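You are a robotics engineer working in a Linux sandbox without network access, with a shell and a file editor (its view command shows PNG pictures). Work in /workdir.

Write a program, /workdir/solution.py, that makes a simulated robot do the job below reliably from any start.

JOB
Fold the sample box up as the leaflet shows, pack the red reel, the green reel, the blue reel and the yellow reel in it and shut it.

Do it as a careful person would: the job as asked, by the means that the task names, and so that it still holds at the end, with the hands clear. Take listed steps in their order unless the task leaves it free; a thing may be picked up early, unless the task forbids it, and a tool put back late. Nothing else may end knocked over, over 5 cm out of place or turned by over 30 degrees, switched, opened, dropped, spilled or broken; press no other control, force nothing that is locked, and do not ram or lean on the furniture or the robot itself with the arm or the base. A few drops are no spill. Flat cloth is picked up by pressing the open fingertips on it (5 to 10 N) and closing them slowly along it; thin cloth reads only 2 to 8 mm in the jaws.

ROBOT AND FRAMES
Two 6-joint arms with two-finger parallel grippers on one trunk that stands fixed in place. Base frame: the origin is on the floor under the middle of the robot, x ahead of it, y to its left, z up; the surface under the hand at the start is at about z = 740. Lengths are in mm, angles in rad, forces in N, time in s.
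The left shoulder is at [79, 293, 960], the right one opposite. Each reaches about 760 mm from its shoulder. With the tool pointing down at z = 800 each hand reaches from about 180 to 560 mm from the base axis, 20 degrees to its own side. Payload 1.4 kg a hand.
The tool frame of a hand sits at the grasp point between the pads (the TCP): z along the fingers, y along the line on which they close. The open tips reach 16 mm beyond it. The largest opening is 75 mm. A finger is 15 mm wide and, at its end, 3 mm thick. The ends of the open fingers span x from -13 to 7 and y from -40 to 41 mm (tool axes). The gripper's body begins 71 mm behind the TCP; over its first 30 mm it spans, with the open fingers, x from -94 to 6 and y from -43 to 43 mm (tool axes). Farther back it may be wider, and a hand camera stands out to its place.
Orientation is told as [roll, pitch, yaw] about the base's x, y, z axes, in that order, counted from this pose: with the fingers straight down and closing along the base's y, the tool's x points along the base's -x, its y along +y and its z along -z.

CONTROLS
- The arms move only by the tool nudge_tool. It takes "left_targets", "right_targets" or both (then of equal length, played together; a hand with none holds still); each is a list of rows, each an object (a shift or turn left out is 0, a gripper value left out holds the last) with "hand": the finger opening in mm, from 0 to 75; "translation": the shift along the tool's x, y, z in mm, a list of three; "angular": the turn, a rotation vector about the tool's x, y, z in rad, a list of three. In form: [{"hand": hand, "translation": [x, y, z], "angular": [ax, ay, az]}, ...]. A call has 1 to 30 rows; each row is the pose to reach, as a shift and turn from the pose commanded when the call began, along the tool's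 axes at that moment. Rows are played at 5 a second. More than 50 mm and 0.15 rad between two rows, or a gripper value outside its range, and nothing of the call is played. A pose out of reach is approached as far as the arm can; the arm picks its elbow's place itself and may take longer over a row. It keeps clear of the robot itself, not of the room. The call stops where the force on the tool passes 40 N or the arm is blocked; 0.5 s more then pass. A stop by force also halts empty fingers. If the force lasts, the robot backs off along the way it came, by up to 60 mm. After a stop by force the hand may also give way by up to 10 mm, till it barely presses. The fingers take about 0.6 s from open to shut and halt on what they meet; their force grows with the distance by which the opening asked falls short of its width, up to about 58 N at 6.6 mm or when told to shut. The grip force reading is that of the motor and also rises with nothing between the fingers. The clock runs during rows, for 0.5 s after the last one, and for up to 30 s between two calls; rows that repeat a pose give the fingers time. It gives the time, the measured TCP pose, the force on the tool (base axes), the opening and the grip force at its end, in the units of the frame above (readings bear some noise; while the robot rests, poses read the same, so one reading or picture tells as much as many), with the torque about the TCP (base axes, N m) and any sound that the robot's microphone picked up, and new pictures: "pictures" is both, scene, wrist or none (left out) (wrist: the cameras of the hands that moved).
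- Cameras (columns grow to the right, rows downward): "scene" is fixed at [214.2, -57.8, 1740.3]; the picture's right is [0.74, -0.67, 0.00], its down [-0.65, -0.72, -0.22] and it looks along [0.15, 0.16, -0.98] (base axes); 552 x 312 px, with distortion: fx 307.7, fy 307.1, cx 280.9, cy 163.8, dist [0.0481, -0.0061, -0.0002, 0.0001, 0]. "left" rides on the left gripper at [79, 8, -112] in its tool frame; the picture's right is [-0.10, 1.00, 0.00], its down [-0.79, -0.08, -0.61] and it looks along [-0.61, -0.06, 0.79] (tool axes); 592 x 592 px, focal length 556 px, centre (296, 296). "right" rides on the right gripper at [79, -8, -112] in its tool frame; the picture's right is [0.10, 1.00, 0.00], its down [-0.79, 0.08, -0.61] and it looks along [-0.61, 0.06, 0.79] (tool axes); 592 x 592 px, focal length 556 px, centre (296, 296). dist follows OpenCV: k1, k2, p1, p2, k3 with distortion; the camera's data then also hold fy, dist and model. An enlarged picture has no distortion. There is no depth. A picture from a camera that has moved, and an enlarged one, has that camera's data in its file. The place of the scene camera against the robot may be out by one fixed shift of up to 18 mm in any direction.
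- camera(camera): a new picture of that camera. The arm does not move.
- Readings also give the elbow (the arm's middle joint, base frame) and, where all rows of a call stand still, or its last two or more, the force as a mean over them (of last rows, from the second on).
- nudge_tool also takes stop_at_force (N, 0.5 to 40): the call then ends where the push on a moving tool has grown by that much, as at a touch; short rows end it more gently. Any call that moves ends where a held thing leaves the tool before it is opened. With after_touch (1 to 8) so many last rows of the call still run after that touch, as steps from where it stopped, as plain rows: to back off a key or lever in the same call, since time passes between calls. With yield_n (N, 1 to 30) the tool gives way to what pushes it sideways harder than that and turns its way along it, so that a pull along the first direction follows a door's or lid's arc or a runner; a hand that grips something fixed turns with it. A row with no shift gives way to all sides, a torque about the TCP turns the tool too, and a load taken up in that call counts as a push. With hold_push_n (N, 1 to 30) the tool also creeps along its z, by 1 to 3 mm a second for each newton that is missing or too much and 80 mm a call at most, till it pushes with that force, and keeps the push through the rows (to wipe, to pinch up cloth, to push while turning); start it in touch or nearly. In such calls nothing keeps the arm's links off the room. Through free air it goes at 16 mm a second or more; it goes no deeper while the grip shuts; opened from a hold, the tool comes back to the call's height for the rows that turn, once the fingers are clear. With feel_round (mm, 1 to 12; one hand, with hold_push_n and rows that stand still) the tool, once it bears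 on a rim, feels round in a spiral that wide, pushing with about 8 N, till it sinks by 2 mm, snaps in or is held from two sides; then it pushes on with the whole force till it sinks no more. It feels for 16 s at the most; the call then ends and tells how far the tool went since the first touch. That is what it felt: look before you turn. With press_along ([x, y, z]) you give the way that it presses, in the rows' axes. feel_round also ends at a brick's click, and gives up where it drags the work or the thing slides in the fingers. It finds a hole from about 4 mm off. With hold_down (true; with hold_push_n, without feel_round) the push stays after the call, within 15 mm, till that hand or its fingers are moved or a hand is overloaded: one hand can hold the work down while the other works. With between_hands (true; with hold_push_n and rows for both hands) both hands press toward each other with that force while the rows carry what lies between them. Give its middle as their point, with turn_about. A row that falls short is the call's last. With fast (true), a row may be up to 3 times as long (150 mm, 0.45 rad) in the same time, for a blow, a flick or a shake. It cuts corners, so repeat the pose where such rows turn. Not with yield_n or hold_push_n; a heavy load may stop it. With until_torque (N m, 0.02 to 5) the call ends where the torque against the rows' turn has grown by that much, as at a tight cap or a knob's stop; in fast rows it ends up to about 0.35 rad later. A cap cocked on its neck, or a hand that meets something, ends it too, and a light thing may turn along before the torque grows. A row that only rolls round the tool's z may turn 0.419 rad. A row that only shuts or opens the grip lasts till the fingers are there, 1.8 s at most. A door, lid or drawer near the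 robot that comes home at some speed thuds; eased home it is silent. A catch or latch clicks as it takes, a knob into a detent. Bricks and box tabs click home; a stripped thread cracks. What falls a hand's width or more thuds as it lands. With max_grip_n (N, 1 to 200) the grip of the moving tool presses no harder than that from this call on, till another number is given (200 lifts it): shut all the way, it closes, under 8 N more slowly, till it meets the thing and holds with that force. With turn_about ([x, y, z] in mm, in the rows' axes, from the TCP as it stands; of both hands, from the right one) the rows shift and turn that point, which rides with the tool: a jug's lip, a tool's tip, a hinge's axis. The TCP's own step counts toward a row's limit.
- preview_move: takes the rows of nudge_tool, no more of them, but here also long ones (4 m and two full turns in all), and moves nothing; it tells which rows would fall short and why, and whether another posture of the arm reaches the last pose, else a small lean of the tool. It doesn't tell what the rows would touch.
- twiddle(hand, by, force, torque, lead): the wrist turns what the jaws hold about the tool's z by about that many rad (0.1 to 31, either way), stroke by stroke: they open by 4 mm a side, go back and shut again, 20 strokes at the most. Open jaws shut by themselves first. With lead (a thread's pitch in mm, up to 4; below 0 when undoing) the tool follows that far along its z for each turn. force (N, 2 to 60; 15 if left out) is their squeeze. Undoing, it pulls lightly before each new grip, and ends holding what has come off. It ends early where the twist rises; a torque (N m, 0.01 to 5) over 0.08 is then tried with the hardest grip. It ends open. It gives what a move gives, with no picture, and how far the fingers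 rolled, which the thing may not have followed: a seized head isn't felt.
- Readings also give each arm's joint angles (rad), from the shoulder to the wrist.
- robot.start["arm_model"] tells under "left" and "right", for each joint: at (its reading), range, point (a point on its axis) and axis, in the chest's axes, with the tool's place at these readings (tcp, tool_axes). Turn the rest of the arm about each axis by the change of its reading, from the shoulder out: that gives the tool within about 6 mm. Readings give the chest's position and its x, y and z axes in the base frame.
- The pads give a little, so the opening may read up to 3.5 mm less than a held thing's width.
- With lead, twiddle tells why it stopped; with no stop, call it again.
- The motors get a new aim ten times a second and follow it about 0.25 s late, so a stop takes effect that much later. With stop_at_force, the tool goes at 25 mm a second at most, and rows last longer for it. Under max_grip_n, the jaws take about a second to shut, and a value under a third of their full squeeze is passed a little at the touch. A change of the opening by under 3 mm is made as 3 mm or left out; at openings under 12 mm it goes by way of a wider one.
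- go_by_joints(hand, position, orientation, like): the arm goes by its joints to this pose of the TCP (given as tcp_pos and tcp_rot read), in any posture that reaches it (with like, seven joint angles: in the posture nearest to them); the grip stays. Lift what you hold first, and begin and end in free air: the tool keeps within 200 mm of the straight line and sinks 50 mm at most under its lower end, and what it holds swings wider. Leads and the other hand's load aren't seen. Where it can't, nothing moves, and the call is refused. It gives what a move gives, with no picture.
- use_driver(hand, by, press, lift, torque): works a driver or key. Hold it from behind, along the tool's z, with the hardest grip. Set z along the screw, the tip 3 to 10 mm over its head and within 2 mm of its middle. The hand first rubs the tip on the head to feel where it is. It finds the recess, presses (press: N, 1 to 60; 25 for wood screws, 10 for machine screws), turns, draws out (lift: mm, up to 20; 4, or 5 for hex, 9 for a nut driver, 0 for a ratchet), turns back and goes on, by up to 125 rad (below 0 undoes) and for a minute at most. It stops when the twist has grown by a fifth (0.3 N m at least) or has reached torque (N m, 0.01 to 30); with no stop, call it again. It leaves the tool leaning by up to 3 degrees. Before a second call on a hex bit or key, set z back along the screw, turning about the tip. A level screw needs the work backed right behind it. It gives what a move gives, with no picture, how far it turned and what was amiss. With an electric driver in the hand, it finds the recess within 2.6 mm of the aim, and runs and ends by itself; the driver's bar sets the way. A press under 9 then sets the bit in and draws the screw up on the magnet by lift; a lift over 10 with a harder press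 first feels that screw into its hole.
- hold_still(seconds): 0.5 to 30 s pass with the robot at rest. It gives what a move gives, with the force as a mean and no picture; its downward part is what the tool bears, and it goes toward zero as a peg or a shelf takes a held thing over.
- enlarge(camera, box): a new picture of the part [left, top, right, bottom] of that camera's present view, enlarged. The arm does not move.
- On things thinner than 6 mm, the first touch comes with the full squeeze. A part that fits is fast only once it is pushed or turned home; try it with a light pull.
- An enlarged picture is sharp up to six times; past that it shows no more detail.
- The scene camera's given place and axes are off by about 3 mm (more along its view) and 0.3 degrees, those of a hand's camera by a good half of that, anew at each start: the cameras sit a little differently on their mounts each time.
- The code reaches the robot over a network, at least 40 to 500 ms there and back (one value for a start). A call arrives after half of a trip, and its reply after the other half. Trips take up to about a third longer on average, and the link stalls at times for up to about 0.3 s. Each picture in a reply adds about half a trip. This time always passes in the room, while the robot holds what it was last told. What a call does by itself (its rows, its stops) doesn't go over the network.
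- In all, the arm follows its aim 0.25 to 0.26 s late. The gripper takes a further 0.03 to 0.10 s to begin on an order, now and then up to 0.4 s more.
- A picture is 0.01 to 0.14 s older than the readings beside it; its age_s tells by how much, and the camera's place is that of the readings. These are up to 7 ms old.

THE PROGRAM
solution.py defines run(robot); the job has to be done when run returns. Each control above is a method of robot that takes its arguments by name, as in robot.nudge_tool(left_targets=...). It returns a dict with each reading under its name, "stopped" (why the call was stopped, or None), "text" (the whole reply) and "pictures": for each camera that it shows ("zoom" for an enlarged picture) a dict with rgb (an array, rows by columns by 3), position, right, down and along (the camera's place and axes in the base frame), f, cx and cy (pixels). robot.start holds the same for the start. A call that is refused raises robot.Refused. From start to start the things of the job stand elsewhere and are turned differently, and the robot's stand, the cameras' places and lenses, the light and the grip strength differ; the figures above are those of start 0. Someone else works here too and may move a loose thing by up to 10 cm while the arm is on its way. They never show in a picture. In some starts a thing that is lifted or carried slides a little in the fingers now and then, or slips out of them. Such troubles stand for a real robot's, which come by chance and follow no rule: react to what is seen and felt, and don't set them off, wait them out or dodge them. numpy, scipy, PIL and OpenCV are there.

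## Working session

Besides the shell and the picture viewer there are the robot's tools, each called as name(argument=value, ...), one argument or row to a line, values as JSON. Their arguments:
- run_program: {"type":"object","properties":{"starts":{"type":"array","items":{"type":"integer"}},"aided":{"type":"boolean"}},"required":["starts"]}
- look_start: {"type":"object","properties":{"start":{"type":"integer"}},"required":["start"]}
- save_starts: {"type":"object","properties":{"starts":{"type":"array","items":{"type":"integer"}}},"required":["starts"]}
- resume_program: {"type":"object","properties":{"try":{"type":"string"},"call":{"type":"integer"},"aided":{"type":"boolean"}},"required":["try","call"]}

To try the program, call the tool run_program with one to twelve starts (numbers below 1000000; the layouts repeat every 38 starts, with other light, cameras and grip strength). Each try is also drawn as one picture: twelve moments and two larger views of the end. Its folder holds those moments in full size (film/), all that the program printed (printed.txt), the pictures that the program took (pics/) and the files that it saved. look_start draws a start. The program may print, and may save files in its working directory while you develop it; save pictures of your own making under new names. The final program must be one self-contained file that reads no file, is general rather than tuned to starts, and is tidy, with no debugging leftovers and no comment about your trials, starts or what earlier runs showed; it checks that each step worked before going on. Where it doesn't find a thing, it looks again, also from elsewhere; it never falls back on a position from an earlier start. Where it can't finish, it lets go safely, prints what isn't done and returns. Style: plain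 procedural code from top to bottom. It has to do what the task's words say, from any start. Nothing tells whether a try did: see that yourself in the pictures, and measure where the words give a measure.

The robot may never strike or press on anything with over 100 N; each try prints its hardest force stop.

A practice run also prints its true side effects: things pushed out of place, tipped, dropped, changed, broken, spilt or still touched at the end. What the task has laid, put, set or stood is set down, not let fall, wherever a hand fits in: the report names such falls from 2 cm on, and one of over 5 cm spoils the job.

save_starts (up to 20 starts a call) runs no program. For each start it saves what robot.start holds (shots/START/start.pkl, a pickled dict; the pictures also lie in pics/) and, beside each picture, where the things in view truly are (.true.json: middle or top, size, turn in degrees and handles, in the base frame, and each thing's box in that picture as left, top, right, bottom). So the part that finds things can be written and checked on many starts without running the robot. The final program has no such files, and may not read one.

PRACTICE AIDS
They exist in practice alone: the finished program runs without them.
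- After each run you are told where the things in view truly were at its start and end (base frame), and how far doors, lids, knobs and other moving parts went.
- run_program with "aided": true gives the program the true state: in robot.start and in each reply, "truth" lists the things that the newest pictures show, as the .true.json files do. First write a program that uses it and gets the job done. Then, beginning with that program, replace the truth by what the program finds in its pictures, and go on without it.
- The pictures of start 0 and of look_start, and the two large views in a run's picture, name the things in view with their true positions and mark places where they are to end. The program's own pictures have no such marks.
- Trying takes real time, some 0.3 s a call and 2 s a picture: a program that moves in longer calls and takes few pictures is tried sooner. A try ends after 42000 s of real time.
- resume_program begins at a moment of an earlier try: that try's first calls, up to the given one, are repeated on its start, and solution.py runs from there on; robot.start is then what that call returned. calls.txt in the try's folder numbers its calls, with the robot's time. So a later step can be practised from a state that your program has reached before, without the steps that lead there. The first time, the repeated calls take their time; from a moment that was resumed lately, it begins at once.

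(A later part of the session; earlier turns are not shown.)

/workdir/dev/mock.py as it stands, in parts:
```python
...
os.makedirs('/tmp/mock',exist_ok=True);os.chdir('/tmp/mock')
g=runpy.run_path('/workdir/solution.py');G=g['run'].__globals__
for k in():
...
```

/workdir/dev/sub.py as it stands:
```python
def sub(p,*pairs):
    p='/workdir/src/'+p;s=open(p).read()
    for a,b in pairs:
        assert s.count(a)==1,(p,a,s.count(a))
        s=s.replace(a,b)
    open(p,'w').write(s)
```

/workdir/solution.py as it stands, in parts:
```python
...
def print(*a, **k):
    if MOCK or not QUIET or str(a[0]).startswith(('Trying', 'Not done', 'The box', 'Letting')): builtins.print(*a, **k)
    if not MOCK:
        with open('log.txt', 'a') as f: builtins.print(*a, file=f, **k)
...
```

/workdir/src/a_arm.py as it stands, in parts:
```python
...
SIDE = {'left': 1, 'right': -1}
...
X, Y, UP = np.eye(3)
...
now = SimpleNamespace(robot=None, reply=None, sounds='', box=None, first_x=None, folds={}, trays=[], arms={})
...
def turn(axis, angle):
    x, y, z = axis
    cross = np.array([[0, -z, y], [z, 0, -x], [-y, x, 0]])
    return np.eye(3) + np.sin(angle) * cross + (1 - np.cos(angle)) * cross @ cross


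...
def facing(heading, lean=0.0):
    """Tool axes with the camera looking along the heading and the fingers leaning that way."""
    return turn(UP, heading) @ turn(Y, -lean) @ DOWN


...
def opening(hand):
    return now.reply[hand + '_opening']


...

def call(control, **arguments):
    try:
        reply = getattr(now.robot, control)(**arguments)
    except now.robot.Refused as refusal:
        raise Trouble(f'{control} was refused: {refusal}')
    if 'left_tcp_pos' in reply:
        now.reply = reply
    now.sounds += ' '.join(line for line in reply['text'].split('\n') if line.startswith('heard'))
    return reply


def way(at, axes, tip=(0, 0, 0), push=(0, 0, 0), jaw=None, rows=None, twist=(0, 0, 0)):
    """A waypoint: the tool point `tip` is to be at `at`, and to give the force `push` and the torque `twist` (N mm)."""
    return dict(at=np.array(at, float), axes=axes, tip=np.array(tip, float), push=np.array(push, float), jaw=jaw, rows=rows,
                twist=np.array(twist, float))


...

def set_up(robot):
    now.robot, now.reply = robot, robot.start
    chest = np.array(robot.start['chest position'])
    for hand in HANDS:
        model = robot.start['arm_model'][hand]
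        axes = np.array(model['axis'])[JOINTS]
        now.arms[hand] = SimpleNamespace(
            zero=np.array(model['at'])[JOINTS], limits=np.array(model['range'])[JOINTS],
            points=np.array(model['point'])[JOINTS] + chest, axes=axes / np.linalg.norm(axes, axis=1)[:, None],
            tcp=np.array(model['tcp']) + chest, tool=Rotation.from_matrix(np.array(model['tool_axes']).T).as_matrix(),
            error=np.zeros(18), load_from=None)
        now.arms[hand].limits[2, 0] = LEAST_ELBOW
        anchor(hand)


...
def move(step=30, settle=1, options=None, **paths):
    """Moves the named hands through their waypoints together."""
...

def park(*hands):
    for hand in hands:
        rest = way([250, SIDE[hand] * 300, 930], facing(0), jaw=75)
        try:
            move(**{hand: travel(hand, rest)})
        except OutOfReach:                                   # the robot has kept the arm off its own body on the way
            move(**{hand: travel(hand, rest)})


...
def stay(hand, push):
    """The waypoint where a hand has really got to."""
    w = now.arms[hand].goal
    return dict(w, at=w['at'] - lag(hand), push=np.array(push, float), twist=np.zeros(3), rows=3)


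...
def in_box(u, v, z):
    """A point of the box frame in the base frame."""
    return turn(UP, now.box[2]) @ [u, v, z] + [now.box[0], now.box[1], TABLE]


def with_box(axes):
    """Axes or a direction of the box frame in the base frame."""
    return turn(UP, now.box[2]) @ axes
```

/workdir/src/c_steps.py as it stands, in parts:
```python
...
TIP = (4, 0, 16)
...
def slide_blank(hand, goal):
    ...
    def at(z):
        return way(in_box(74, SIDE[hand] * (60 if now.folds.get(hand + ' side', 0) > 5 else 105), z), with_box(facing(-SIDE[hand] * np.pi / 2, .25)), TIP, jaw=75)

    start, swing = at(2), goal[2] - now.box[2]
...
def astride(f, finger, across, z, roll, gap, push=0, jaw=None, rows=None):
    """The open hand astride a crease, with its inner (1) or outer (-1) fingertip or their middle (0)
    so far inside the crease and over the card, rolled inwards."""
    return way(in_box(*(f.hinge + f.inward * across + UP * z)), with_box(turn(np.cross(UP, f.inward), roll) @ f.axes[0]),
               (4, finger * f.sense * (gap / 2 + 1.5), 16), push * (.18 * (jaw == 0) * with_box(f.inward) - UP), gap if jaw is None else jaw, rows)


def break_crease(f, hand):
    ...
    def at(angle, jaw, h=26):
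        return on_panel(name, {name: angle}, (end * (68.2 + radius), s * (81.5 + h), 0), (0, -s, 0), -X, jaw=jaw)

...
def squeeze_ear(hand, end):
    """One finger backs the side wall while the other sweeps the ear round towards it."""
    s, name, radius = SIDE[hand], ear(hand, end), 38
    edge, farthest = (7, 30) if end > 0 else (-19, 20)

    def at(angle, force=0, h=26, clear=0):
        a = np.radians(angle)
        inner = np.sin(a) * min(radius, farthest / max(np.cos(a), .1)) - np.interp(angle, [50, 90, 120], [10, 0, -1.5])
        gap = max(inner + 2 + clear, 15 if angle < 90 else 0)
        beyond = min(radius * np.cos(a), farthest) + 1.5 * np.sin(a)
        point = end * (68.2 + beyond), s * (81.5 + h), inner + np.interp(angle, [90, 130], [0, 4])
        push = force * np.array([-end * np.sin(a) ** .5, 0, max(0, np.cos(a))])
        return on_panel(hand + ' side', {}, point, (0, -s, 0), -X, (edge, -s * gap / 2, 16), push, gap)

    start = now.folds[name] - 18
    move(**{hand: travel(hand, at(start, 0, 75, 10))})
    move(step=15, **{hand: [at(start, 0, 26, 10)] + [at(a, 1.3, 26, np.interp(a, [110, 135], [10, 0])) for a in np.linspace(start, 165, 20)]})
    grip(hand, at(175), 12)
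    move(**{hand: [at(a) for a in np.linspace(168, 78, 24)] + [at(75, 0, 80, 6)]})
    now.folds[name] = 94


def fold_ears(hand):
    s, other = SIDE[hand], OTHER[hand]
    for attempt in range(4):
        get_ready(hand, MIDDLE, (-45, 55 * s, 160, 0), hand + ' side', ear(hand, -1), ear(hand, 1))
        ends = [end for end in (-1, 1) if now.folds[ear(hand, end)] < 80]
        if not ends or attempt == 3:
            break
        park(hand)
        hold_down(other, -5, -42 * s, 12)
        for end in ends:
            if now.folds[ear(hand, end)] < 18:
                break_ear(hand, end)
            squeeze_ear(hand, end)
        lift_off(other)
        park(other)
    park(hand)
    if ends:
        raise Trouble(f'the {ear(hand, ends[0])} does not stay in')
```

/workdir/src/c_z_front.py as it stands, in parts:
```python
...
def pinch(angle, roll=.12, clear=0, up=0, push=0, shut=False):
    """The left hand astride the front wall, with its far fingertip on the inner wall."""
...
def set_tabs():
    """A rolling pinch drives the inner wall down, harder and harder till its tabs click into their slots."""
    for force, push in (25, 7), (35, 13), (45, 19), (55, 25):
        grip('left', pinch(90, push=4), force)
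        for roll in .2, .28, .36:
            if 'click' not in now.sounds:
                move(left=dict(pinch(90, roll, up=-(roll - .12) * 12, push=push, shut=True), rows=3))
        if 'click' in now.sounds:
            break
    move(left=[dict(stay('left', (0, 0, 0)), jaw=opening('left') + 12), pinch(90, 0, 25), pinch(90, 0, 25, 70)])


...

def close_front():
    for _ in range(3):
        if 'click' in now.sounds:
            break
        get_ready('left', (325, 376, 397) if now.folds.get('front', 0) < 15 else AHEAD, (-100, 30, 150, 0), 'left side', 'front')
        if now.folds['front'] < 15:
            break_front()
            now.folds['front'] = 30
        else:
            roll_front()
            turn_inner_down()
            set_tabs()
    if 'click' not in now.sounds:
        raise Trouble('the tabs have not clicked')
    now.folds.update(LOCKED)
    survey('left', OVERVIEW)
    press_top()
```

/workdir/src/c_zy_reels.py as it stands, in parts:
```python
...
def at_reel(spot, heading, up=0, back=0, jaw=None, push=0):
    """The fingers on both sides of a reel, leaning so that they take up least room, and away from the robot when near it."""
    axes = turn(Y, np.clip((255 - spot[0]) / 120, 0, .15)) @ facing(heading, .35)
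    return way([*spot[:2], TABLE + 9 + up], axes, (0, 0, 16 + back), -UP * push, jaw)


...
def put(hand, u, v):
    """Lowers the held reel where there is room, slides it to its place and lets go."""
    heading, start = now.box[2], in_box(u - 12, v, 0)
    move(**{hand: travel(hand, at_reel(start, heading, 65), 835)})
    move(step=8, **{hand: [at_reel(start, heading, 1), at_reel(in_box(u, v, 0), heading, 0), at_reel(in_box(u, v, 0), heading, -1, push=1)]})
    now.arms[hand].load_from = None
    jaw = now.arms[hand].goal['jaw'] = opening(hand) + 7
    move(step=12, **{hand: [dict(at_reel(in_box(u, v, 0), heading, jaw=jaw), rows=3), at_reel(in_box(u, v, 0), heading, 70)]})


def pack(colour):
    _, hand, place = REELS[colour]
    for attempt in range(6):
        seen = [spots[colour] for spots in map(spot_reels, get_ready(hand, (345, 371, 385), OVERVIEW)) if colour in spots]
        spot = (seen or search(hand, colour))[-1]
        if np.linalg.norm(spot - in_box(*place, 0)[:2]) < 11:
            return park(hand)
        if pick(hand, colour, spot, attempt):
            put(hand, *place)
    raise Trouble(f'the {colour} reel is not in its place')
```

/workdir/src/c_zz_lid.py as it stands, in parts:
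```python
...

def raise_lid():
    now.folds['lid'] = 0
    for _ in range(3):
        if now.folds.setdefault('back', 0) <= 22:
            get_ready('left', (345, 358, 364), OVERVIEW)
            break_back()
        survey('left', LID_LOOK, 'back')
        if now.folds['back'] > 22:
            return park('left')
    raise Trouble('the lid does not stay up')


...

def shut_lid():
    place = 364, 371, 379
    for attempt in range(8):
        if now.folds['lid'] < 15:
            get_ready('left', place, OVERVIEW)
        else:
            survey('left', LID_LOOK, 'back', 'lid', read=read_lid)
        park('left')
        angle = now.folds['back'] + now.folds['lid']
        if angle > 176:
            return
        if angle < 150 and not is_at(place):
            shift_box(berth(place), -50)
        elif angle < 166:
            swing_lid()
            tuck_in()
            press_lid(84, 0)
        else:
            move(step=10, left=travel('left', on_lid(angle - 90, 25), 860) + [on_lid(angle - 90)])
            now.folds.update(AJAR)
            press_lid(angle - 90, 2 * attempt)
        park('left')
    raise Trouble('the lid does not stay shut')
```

run_program(
  starts=[55,49,18,19],
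  aided=true,
)

```text
start 55: the program ran to its end; ended at 2079 s after 782 calls; force stops 0; side effects: none; picture: runs/145_start55/film.png
truly, at the start (base frame, mm): sample box middle [426.0, 15.0, 741.0], turned -62.0 degrees; reel middle [415.0, 393.0, 754.0], turned -74.0 degrees; sample box inside top [427.0, 16.0, 743.0], turned -62.0 degrees; reel middle [502.0, 419.0, 754.0], turned -74.0 degrees; reel middle [458.0, -230.0, 754.0], turned 109.0 degrees; reel middle [373.0, -259.0, 754.0], turned 109.0 degrees; sample box inner wall middle [293.0, -56.0, 741.0], turned to 0.0 degrees (shut 90.0, open 0.0); sample box wall top middle [317.0, -43.0, 741.0], turned to -0.0 degrees (shut 90.0, open 0.0); sample box front wall middle [341.0, -30.0, 741.0], turned to -0.0 degrees (shut 90.0, open 0.0); sample box right front ear middle [390.0, -124.0, 741.0], turned to -0.0 degrees (shut 90.0, open 0.0); sample box left front ear middle [290.0, 62.0, 741.0], turned to -0.0 degrees (shut 90.0, open 0.0); sample box right side middle [476.0, -78.0, 741.0], turned to -0.0 degrees (shut 90.0, open 0.0); sample box left side middle [376.0, 108.0, 741.0], turned to -0.0 degrees (shut 90.0, open 0.0); second sample tray middle [416.0, -244.0, 746.0], turned 109.0 degrees; first sample tray middle [458.0, 406.0, 746.0], turned -74.0 degrees; sample box back wall middle [510.0, 60.0, 741.0], turned to -0.0 degrees (shut 90.0, open 0.0)
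truly, at the end (base frame, mm): sample box middle [358.0, 1.0, 741.0], turned -89.0 degrees; sample box inside top [360.0, 1.0, 743.0], turned -89.0 degrees; second sample tray middle [416.0, -244.0, 746.0], turned 109.0 degrees; sample box left side middle [356.0, 83.0, 766.0], turned to 90.2 degrees (shut 90.0, open 0.0); sample box left lid wing middle [360.0, 78.0, 771.0], turned to 89.9 degrees (shut 90.0, open 0.0); sample box left front ear middle [289.0, 52.0, 765.0], turned to 89.6 degrees (shut 90.0, open 0.0); sample box right side middle [360.0, -80.0, 766.0], turned to 89.2 degrees (shut 90.0, open 0.0); first sample tray middle [458.0, 406.0, 746.0], turned -74.0 degrees; sample box wall top middle [290.0, 0.0, 790.0], turned to 87.3 degrees (shut 90.0, open 0.0); sample box lid flap middle [298.0, 0.0, 769.0], turned to 87.6 degrees (shut 90.0, open 0.0); sample box front wall middle [286.0, 0.0, 766.0], turned to 89.4 degrees (shut 90.0, open 0.0); sample box inner wall middle [293.0, 0.0, 766.0], turned to 91.8 degrees (shut 90.0, open 0.0); sample box lid middle [364.0, 1.0, 789.0], turned to 92.2 degrees (shut 90.0, open 0.0); sample box back wall middle [430.0, 3.0, 766.0], turned to 88.2 degrees (shut 90.0, open 0.0)
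truly, parts that move: sample box inner wall turns from 90 (shut) to 0 (open) degrees: 0 at the start, 0 to 110.1 on the way, 91.8 at the end; sample box wall top turns from 90 (shut) to 0 (open) degrees: -0 at the start, -0 to 97.8 on the way, 87.3 at the end; sample box front wall turns from 90 (shut) to 0 (open) degrees: -0 at the start, -0 to 90.7 on the way, 89.4 at the end; sample box right front ear turns from 90 (shut) to 0 (open) degrees: -0 at the start, -27.5 to 172 on the way, 89.6 at the end; sample box left front ear turns from 90 (shut) to 0 (open) degrees: -0 at the start, -26.2 to 172 on the way, 89.6 at the end; sample box right side turns from 90 (shut) to 0 (open) degrees: -0 at the start, -0 to 146.3 on the way, 89.2 at the end; sample box left side turns from 90 (shut) to 0 (open) degrees: -0 at the start, -0 to 145.8 on the way, 90.2 at the end; sample box back wall turns from 90 (shut) to 0 (open) degrees: -0 at the start, -0.9 to 90.5 on the way, 88.2 at the end
The box is folded, packed and shut.

start 49: the program ran to its end; ended at 2072 s after 791 calls; force stops 0; side effects: none; picture: runs/145_start49/film.png
truly, at the start (base frame, mm): sample box middle [412.0, 100.0, 741.0], turned -81.0 degrees; reel middle [439.0, 366.0, 754.0], turned 114.0 degrees; sample box inside top [413.0, 100.0, 743.0], turned -81.0 degrees; reel middle [357.0, 329.0, 754.0], turned 114.0 degrees; reel middle [409.0, -188.0, 754.0], turned 85.0 degrees; reel middle [320.0, -180.0, 754.0], turned 85.0 degrees; sample box right front ear middle [332.0, -20.0, 741.0], turned to -0.0 degrees (shut 90.0, open 0.0); first sample tray middle [398.0, 347.0, 746.0], turned 114.0 degrees; sample box left side middle [396.0, 204.0, 741.0],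 turned to -0.0 degrees (shut 90.0, open 0.0); sample box left front ear middle [299.0, 189.0, 741.0], turned to -0.0 degrees (shut 90.0, open 0.0); sample box inner wall middle [263.0, 77.0, 741.0], turned to 0.0 degrees (shut 90.0, open 0.0); sample box wall top middle [290.0, 81.0, 741.0], turned to -0.0 degrees (shut 90.0, open 0.0); sample box front wall middle [317.0, 85.0, 741.0], turned to -0.0 degrees (shut 90.0, open 0.0); sample box left back ear middle [490.0, 218.0, 741.0], turned to 0.0 degrees (shut 90.0, open 0.0); sample box right side middle [428.0, -5.0, 741.0], turned to -0.0 degrees (shut 90.0, open 0.0); second sample tray middle [365.0, -184.0, 746.0], turned 85.0 degrees
truly, at the end (base frame, mm): sample box middle [356.0, 4.0, 741.0], turned -91.0 degrees; sample box inside top [357.0, 4.0, 743.0], turned -91.0 degrees; first sample tray middle [398.0, 347.0, 746.0], turned 114.0 degrees; second sample tray middle [365.0, -184.0, 746.0], turned 85.0 degrees; sample box left side middle [358.0, 85.0, 766.0], turned to 90.1 degrees (shut 90.0, open 0.0); sample box left front ear middle [289.0, 58.0, 765.0], turned to 89.6 degrees (shut 90.0, open 0.0); sample box left lid wing middle [362.0, 81.0, 772.0], turned to 90.4 degrees (shut 90.0, open 0.0); sample box right side middle [354.0, -78.0, 766.0], turned to 89.2 degrees (shut 90.0, open 0.0); sample box wall top middle [287.0, 5.0, 790.0], turned to 87.2 degrees (shut 90.0, open 0.0); sample box lid flap middle [296.0, 5.0, 771.0], turned to 87.2 degrees (shut 90.0, open 0.0); sample box front wall middle [284.0, 5.0, 766.0], turned to 89.4 degrees (shut 90.0, open 0.0); sample box inner wall middle [291.0, 5.0, 766.0], turned to 92.0 degrees (shut 90.0, open 0.0); sample box lid middle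 [363.0, 4.0, 790.0], turned to 92.4 degrees (shut 90.0, open 0.0); sample box back wall middle [428.0, 2.0, 766.0], turned to 87.4 degrees (shut 90.0, open 0.0)
truly, parts that move: sample box right front ear turns from 90 (shut) to 0 (open) degrees: -0 at the start, -24.5 to 172 on the way, 89.6 at the end; sample box left side turns from 90 (shut) to 0 (open) degrees: -0 at the start, -0 to 146 on the way, 90.1 at the end; sample box left front ear turns from 90 (shut) to 0 (open) degrees: -0 at the start, -26.9 to 172 on the way, 89.6 at the end; sample box inner wall turns from 90 (shut) to 0 (open) degrees: 0 at the start, 0 to 110.4 on the way, 92 at the end; sample box wall top turns from 90 (shut) to 0 (open) degrees: -0 at the start, -0 to 97.9 on the way, 87.2 at the end; sample box front wall turns from 90 (shut) to 0 (open) degrees: -0 at the start, -0 to 90.7 on the way, 89.4 at the end; sample box left back ear turns from 90 (shut) to 0 (open) degrees: 0 at the start, -26.9 to 172 on the way, 89.7 at the end; sample box right side turns from 90 (shut) to 0 (open) degrees: -0 at the start, -0 to 145.3 on the way, 89.2 at the end
The box is folded, packed and shut.

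start 18: the program ran to its end; ended at 1784 s after 744 calls; force stops 0; side effects: none; picture: runs/145_start18/film.png
truly, at the start (base frame, mm): sample box middle [363.0, 3.0, 741.0], turned -93.0 degrees; reel middle [473.0, 238.0, 754.0], turned 73.0 degrees; sample box inside top [364.0, 3.0, 743.0], turned -93.0 degrees; reel middle [388.0, 265.0, 754.0], turned 73.0 degrees; reel middle [500.0, -299.0, 754.0], turned 54.0 degrees; reel middle [426.0, -247.0, 754.0], turned 54.0 degrees; sample box left front ear middle [272.0, 114.0, 741.0], turned to -0.0 degrees (shut 90.0, open 0.0); sample box right side middle [356.0, -103.0, 741.0], turned to -0.0 degrees (shut 90.0, open 0.0); sample box left side middle [369.0, 108.0, 741.0], turned to -0.0 degrees (shut 90.0, open 0.0); sample box right front ear middle [259.0, -97.0, 741.0], turned to -0.0 degrees (shut 90.0, open 0.0); sample box front wall middle [267.0, 8.0, 741.0], turned to -0.0 degrees (shut 90.0, open 0.0); sample box wall top middle [240.0, 10.0, 741.0], turned to -0.0 degrees (shut 90.0, open 0.0); sample box inner wall middle [213.0, 12.0, 741.0], turned to 0.0 degrees (shut 90.0, open 0.0); sample box right back ear middle [451.0, -108.0, 741.0], turned to 0.0 degrees (shut 90.0, open 0.0); sample box left back ear middle [464.0, 102.0, 741.0], turned to 0.0 degrees (shut 90.0, open 0.0); sample box back wall middle [458.0, -3.0, 741.0], turned to -0.0 degrees (shut 90.0, open 0.0)
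truly, at the end (base frame, mm): sample box middle [365.0, 7.0, 741.0], turned -89.0 degrees; sample box inside top [367.0, 7.0, 743.0], turned -89.0 degrees; first sample tray middle [431.0, 251.0, 746.0], turned 73.0 degrees; second sample tray middle [463.0, -273.0, 746.0], turned 54.0 degrees; sample box left side middle [364.0, 89.0, 766.0], turned to 90.2 degrees (shut 90.0, open 0.0); sample box left lid wing middle [368.0, 84.0, 771.0], turned to 90.2 degrees (shut 90.0, open 0.0); sample box left front ear middle [296.0, 58.0, 765.0], turned to 89.6 degrees (shut 90.0, open 0.0); sample box right side middle [367.0, -74.0, 766.0], turned to 89.2 degrees (shut 90.0, open 0.0); sample box right lid wing middle [371.0, -69.0, 771.0], turned to 91.3 degrees (shut 90.0, open 0.0); sample box wall top middle [297.0, 6.0, 790.0], turned to 87.1 degrees (shut 90.0, open 0.0); sample box lid flap middle [305.0, 6.0, 770.0], turned to 87.0 degrees (shut 90.0, open 0.0); sample box front wall middle [294.0, 6.0, 766.0], turned to 89.4 degrees (shut 90.0, open 0.0); sample box inner wall middle [301.0, 6.0, 766.0], turned to 92.0 degrees (shut 90.0, open 0.0); sample box lid middle [373.0, 7.0, 790.0], turned to 92.6 degrees (shut 90.0, open 0.0); sample box back wall middle [438.0, 9.0, 766.0], turned to 87.4 degrees (shut 90.0, open 0.0)
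truly, parts that move: sample box left front ear turns from 90 (shut) to 0 (open) degrees: -0 at the start, -27.9 to 172 on the way, 89.6 at the end; sample box right side turns from 90 (shut) to 0 (open) degrees: -0 at the start, -0 to 146.5 on the way, 89.2 at the end; sample box left side turns from 90 (shut) to 0 (open) degrees: -0 at the start, -0 to 146.4 on the way, 90.2 at the end; sample box right front ear turns from 90 (shut) to 0 (open) degrees: -0 at the start, -27.9 to 172 on the way, 89.6 at the end; sample box front wall turns from 90 (shut) to 0 (open) degrees: -0 at the start, -0 to 90.7 on the way, 89.4 at the end; sample box wall top turns from 90 (shut) to 0 (open) degrees: -0 at the start, -0 to 97.6 on the way, 87.1 at the end; sample box inner wall turns from 90 (shut) to 0 (open) degrees: 0 at the start, 0 to 108.4 on the way, 92 at the end; sample box right back ear turns from 90 (shut) to 0 (open) degrees: 0 at the start, -27.9 to 172 on the way, 89.4 at the end
The box is folded, packed and shut.

start 19: the program ran to its end; ended at 2193 s after 809 calls; force stops 0; side effects: none; picture: runs/145_start19/film.png
truly, at the start (base frame, mm): sample box middle [453.0, 55.0, 741.0], turned -82.0 degrees; reel middle [452.0, 293.0, 754.0], turned -29.0 degrees; sample box inside top [455.0, 55.0, 743.0], turned -82.0 degrees; reel middle [496.0, 372.0, 754.0], turned -29.0 degrees; reel middle [529.0, -271.0, 754.0], turned 48.0 degrees; reel middle [462.0, -211.0, 754.0], turned 48.0 degrees; sample box right front ear middle [371.0, -63.0, 741.0], turned to -0.0 degrees (shut 90.0, open 0.0); sample box inner wall middle [304.0, 34.0, 741.0], turned to 0.0 degrees (shut 90.0, open 0.0); sample box wall top middle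 [331.0, 38.0, 741.0], turned to -0.0 degrees (shut 90.0, open 0.0); sample box front wall middle [358.0, 42.0, 741.0], turned to -0.0 degrees (shut 90.0, open 0.0); sample box right side middle [467.0, -50.0, 741.0], turned to -0.0 degrees (shut 90.0, open 0.0); second sample tray middle [495.0, -241.0, 746.0], turned 48.0 degrees; sample box left front ear middle [342.0, 146.0, 741.0], turned to -0.0 degrees (shut 90.0, open 0.0); sample box right back ear middle [562.0, -37.0, 741.0], turned to 0.0 degrees (shut 90.0, open 0.0); sample box left side middle [438.0, 159.0, 741.0], turned to -0.0 degrees (shut 90.0, open 0.0); sample box back wall middle [548.0, 68.0, 741.0], turned to -0.0 degrees (shut 90.0, open 0.0)
truly, at the end (base frame, mm): sample box middle [375.0, -2.0, 741.0], turned -90.0 degrees; sample box inside top [377.0, -2.0, 743.0], turned -90.0 degrees; first sample tray middle [474.0, 332.0, 746.0], turned -29.0 degrees; sample box left side middle [376.0, 80.0, 766.0], turned to 90.2 degrees (shut 90.0, open 0.0); sample box left lid wing middle [380.0, 75.0, 771.0], turned to 90.5 degrees (shut 90.0, open 0.0); sample box left front ear middle [307.0, 51.0, 765.0], turned to 89.6 degrees (shut 90.0, open 0.0); sample box right side middle [375.0, -83.0, 766.0], turned to 89.2 degrees (shut 90.0, open 0.0); second sample tray middle [495.0, -241.0, 746.0], turned 48.0 degrees; sample box wall top middle [307.0, -2.0, 790.0], turned to 87.2 degrees (shut 90.0, open 0.0); sample box front wall middle [304.0, -2.0, 766.0], turned to 89.4 degrees (shut 90.0, open 0.0); sample box lid flap middle [315.0, -2.0, 770.0], turned to 86.9 degrees (shut 90.0, open 0.0); sample box inner wall middle [311.0, -2.0, 766.0], turned to 92.0 degrees (shut 90.0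, open 0.0); sample box lid middle [383.0, -2.0, 789.0], turned to 92.8 degrees (shut 90.0, open 0.0); sample box back wall middle [448.0, -2.0, 766.0], turned to 87.4 degrees (shut 90.0, open 0.0)
truly, parts that move: sample box right front ear turns from 90 (shut) to 0 (open) degrees: -0 at the start, -27.9 to 172 on the way, 89.6 at the end; sample box inner wall turns from 90 (shut) to 0 (open) degrees: 0 at the start, 0 to 110.8 on the way, 92 at the end; sample box wall top turns from 90 (shut) to 0 (open) degrees: -0 at the start, -0 to 97.6 on the way, 87.2 at the end; sample box front wall turns from 90 (shut) to 0 (open) degrees: -0 at the start, -0 to 90.7 on the way, 89.4 at the end; sample box right side turns from 90 (shut) to 0 (open) degrees: -0 at the start, -0 to 146.7 on the way, 89.2 at the end; sample box left front ear turns from 90 (shut) to 0 (open) degrees: -0 at the start, -27.9 to 172 on the way, 89.6 at the end; sample box right back ear turns from 90 (shut) to 0 (open) degrees: 0 at the start, -27.9 to 172 on the way, 89.4 at the end; sample box left side turns from 90 (shut) to 0 (open) degrees: -0 at the start, -0 to 146.7 on the way, 90.2 at the end
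The box is folded, packed and shut.
```

```bash
cd /workdir; for s in 55 49 18 19; do echo "-- $s"; grep -E "Trying|WRONG|TEXT.*(stopped|reach)|no (fit|angle|lid|match)" runs/145_start$s/log.txt | cut -c1-150; ./lg.sh 145_start$s '== 0' 9 100 | grep see; done
cat > final.sh <<'E'
#!/bin/bash
cd /workdir; cat src/a_arm.py src/b_eye.py src/c_steps.py src/c_z_front.py src/c_zy_reels.py src/c_zz_lid.py src/d_job.py | cat -s > /tmp/final_raw.py
python3 - <<'P'
import re
s=''.join(open('/workdir/src/'+f).read().strip('\n')+'\n\n\n' for f in 'a_arm.py b_eye.py c_steps.py c_z_front.py c_zy_reels.py c_zz_lid.py d_job.py'.split())
s=re.sub(r'\n{4,}','\n\n\n',s).rstrip('\n')+'\n'
open('/workdir/solution.py','w').write(s)
P
python3 -m py_compile solution.py && wc solution.py
E
chmod +x final.sh; ./final.sh
python3 - <<'E'
import ast,re
s=open('/workdir/solution.py').read(); t=ast.parse(s)
names=[]
for n in t.body:
    if isinstance(n,(ast.FunctionDef,ast.ClassDef)): names.append(n.name)
    elif isinstance(n,ast.Assign):
        for x in ast.walk(n.targets[0]):
            if isinstance(x,ast.Name): names.append(x.id)
    elif isinstance(n,(ast.Import,ast.ImportFrom)): names+= [(a.asname or a.name) for a in n.names]
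used=[x.id for x in ast.walk(t) if isinstance(x,ast.Name) and isinstance(x.ctx,ast.Load)]
print('unused',[n for n in names if n not in used]); print('dups',[n for n in set(names) if names.count(n)>1])
for f in ast.walk(t):
    if isinstance(f,ast.FunctionDef):
        loads={x.id for x in ast.walk(f) if isinstance(x,ast.Name) and isinstance(x.ctx,ast.Load)}
        st={x.id for x in ast.walk(f) if isinstance(x,ast.Name) and isinstance(x.ctx,ast.Store)}|{a.arg for a in f.args.args}
        u=st-loads-{'_'}
        if u: print(f.name,'unused locals',u)
        if not ast.get_docstring(f) and f in t.body and f.end_lineno-f.lineno>5: print('nodoc',f.name)
print('long',[(i+1,len(l)) for i,l in enumerate(s.split('\n')) if len(l)>140])
print(re.findall(r'truth|open\(|pickle|print\(.*',s))
E
```

```text
-- 55
  no match 89
  no fit 155
   TEXT 345 ['stopped in row 2 (left hand): the held thing left the tool; the commanded pose is now the measured one']
  see #46 l 429,23,30 err 3.0,8.4,1.6  2
  see #58 l 377,-5,9 err 4.2,7.7,1.2  2
  see #70 l 351,2,1 err 3.9,6.6,1.5  2
-- 49
  no match 84
   TEXT 350 ['stopped in row 2 (left hand): the held thing left the tool; the commanded pose is now the measured one']
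  see #53 l 427,110,10 err 15.2,9.9,1.4  2
  see #65 l 363,59,1 err 16.7,7.8,1.9  2
-- 18
  no match 7
  see #47 r 367,1,-4 err 4.2,-1.8,-1.2  2
-- 19
   TEXT 363 ['stopped in row 2 (left hand): the held thing left the tool; the commanded pose is now the measured one']
  see #53 l 447,58,8 err -6.3,3.4,0.3  2
  see #65 l 359,11,3 err -5.2,2.2,0.1  2
  see #77 l 335,10,-0 err -5.4,2.1,-0.1  2
 1613 10242 76547 solution.py
unused ['run']
dups []
nodoc call
nodoc set_up
nodoc park
nodoc fold_ears
nodoc close_front
nodoc pack
nodoc raise_lid
nodoc shut_lid
nodoc run
long [(902, 162), (1016, 147), (1144, 142), (1390, 141)]
["print(f'Trying to {what}: {trouble}.')", "print(f'Letting go: {trouble}.')", "print('Not done:', ', '.join(what for what, *_ in JOB[done:]) + '.')", "print('The box is folded, packed and shut.')"]
```

```bash
cd /workdir; python3 - <<'E'
import sys; sys.path.insert(0,'dev')
from sub import sub
sub('c_z_front.py',("""    move(left=[dict(stay('left', (0, 0, 0)), jaw=opening('left') + 12), pinch(90, 0, 25), pinch(90, 0, 25, 70)])""",
"""    move(left=stay('left', (0, 0, 0)))
    now.arms['left'].goal['jaw'] = opening('left') + 12
    move(left=[stay('left', (0, 0, 0)), pinch(90, 0, 25), pinch(90, 0, 25, 70)])"""),
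("def close_front():\n","def close_front():\n    \"\"\"Stands the front wall up and rolls it over the ears; it is done once its tabs have clicked.\"\"\"\n"))
sub('a_arm.py',("def call(control, **arguments):\n","def call(control, **arguments):\n    \"\"\"Uses one of the robot's controls, and keeps its readings and whatever it heard.\"\"\"\n"),
("def set_up(robot):\n","def set_up(robot):\n    \"\"\"Builds the models of both arms.\"\"\"\n"),
("def park(*hands):\n","def park(*hands):\n    \"\"\"Takes hands up and aside, open.\"\"\"\n"))
sub('c_steps.py',("def fold_ears(hand):\n","def fold_ears(hand):\n    \"\"\"Folds both ears of a side wall in till they are seen to stay there.\"\"\"\n"),
("""        return way(in_box(74, SIDE[hand] * (60 if now.folds.get(hand + ' side', 0) > 5 else 105), z), with_box(facing(-SIDE[hand] * np.pi / 2, .25)), TIP, jaw=75)
""","""        v = 60 if now.folds.get(hand + ' side', 0) > 5 else 105
        return way(in_box(74, SIDE[hand] * v, z), with_box(facing(-SIDE[hand] * np.pi / 2, .25)), TIP, jaw=75)
"""),
("""    return way(in_box(*(f.hinge + f.inward * across + UP * z)), with_box(turn(np.cross(UP, f.inward), roll) @ f.axes[0]),
               (4, finger * f.sense * (gap / 2 + 1.5), 16), push * (.18 * (jaw == 0) * with_box(f.inward) - UP), gap if jaw is None else jaw, rows)
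""","""    return way(in_box(*(f.hinge + f.inward * across + UP * z)), with_box(turn(np.cross(UP, f.inward), roll) @ f.axes[0]),
               (4, finger * f.sense * (gap / 2 + 1.5), 16), push * (.18 * (jaw == 0) * with_box(f.inward) - UP),
               gap if jaw is None else jaw, rows)
"""),
("""    move(step=15, **{hand: [at(start, 0, 26, 10)] + [at(a, 1.3, 26, np.interp(a, [110, 135], [10, 0])) for a in np.linspace(start, 165, 20)]})
""","""    round_about = [at(a, 1.3, 26, np.interp(a, [110, 135], [10, 0])) for a in np.linspace(start, 165, 20)]
    move(step=15, **{hand: [at(start, 0, 26, 10)] + round_about})
"""))
sub('c_zy_reels.py',("def pack(colour):\n","def pack(colour):\n    \"\"\"Carries a reel to its place in the box, again if need be, till it is seen there.\"\"\"\n"),
("""    heading, start = now.box[2], in_box(u - 12, v, 0)
""","""    heading, start, end = now.box[2], in_box(u - 12, v, 0), in_box(u, v, 0)
"""),
("at_reel(in_box(u, v, 0), heading, 0), at_reel(in_box(u, v, 0), heading, -1, push=1)]","at_reel(end, heading, 0), at_reel(end, heading, -1, push=1)]"),
("[dict(at_reel(in_box(u, v, 0), heading, jaw=jaw), rows=3), at_reel(in_box(u, v, 0), heading, 70)]","[dict(at_reel(end, heading, jaw=jaw), rows=3), at_reel(end, heading, 70)]"))
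sub('c_zz_lid.py',("def raise_lid():\n","def raise_lid():\n    \"\"\"Creases the back wall till the lid is seen to stand up from the table.\"\"\"\n"),
("def shut_lid():\n","def shut_lid():\n    \"\"\"Brings the lid over, tucks it in and presses it down till it is seen to stay shut.\"\"\"\n"))
E
./b.sh e0 19 3 | cut -c1-200; ./final.sh; awk 'length>140' solution.py; cp solution.py dev/final_v1.py
```

```text
   ARMS 681 2 [[341.0, 36.0, 894.0], [288.0, -16.0, 784.0]] ([(3, -22, -25, 20), (3, -84, 65, -62)], [305.0, 7.0, 891.0])
The box is folded, packed and shut.
mock ok 723 calls
 1626 10361 77260 solution.py
```

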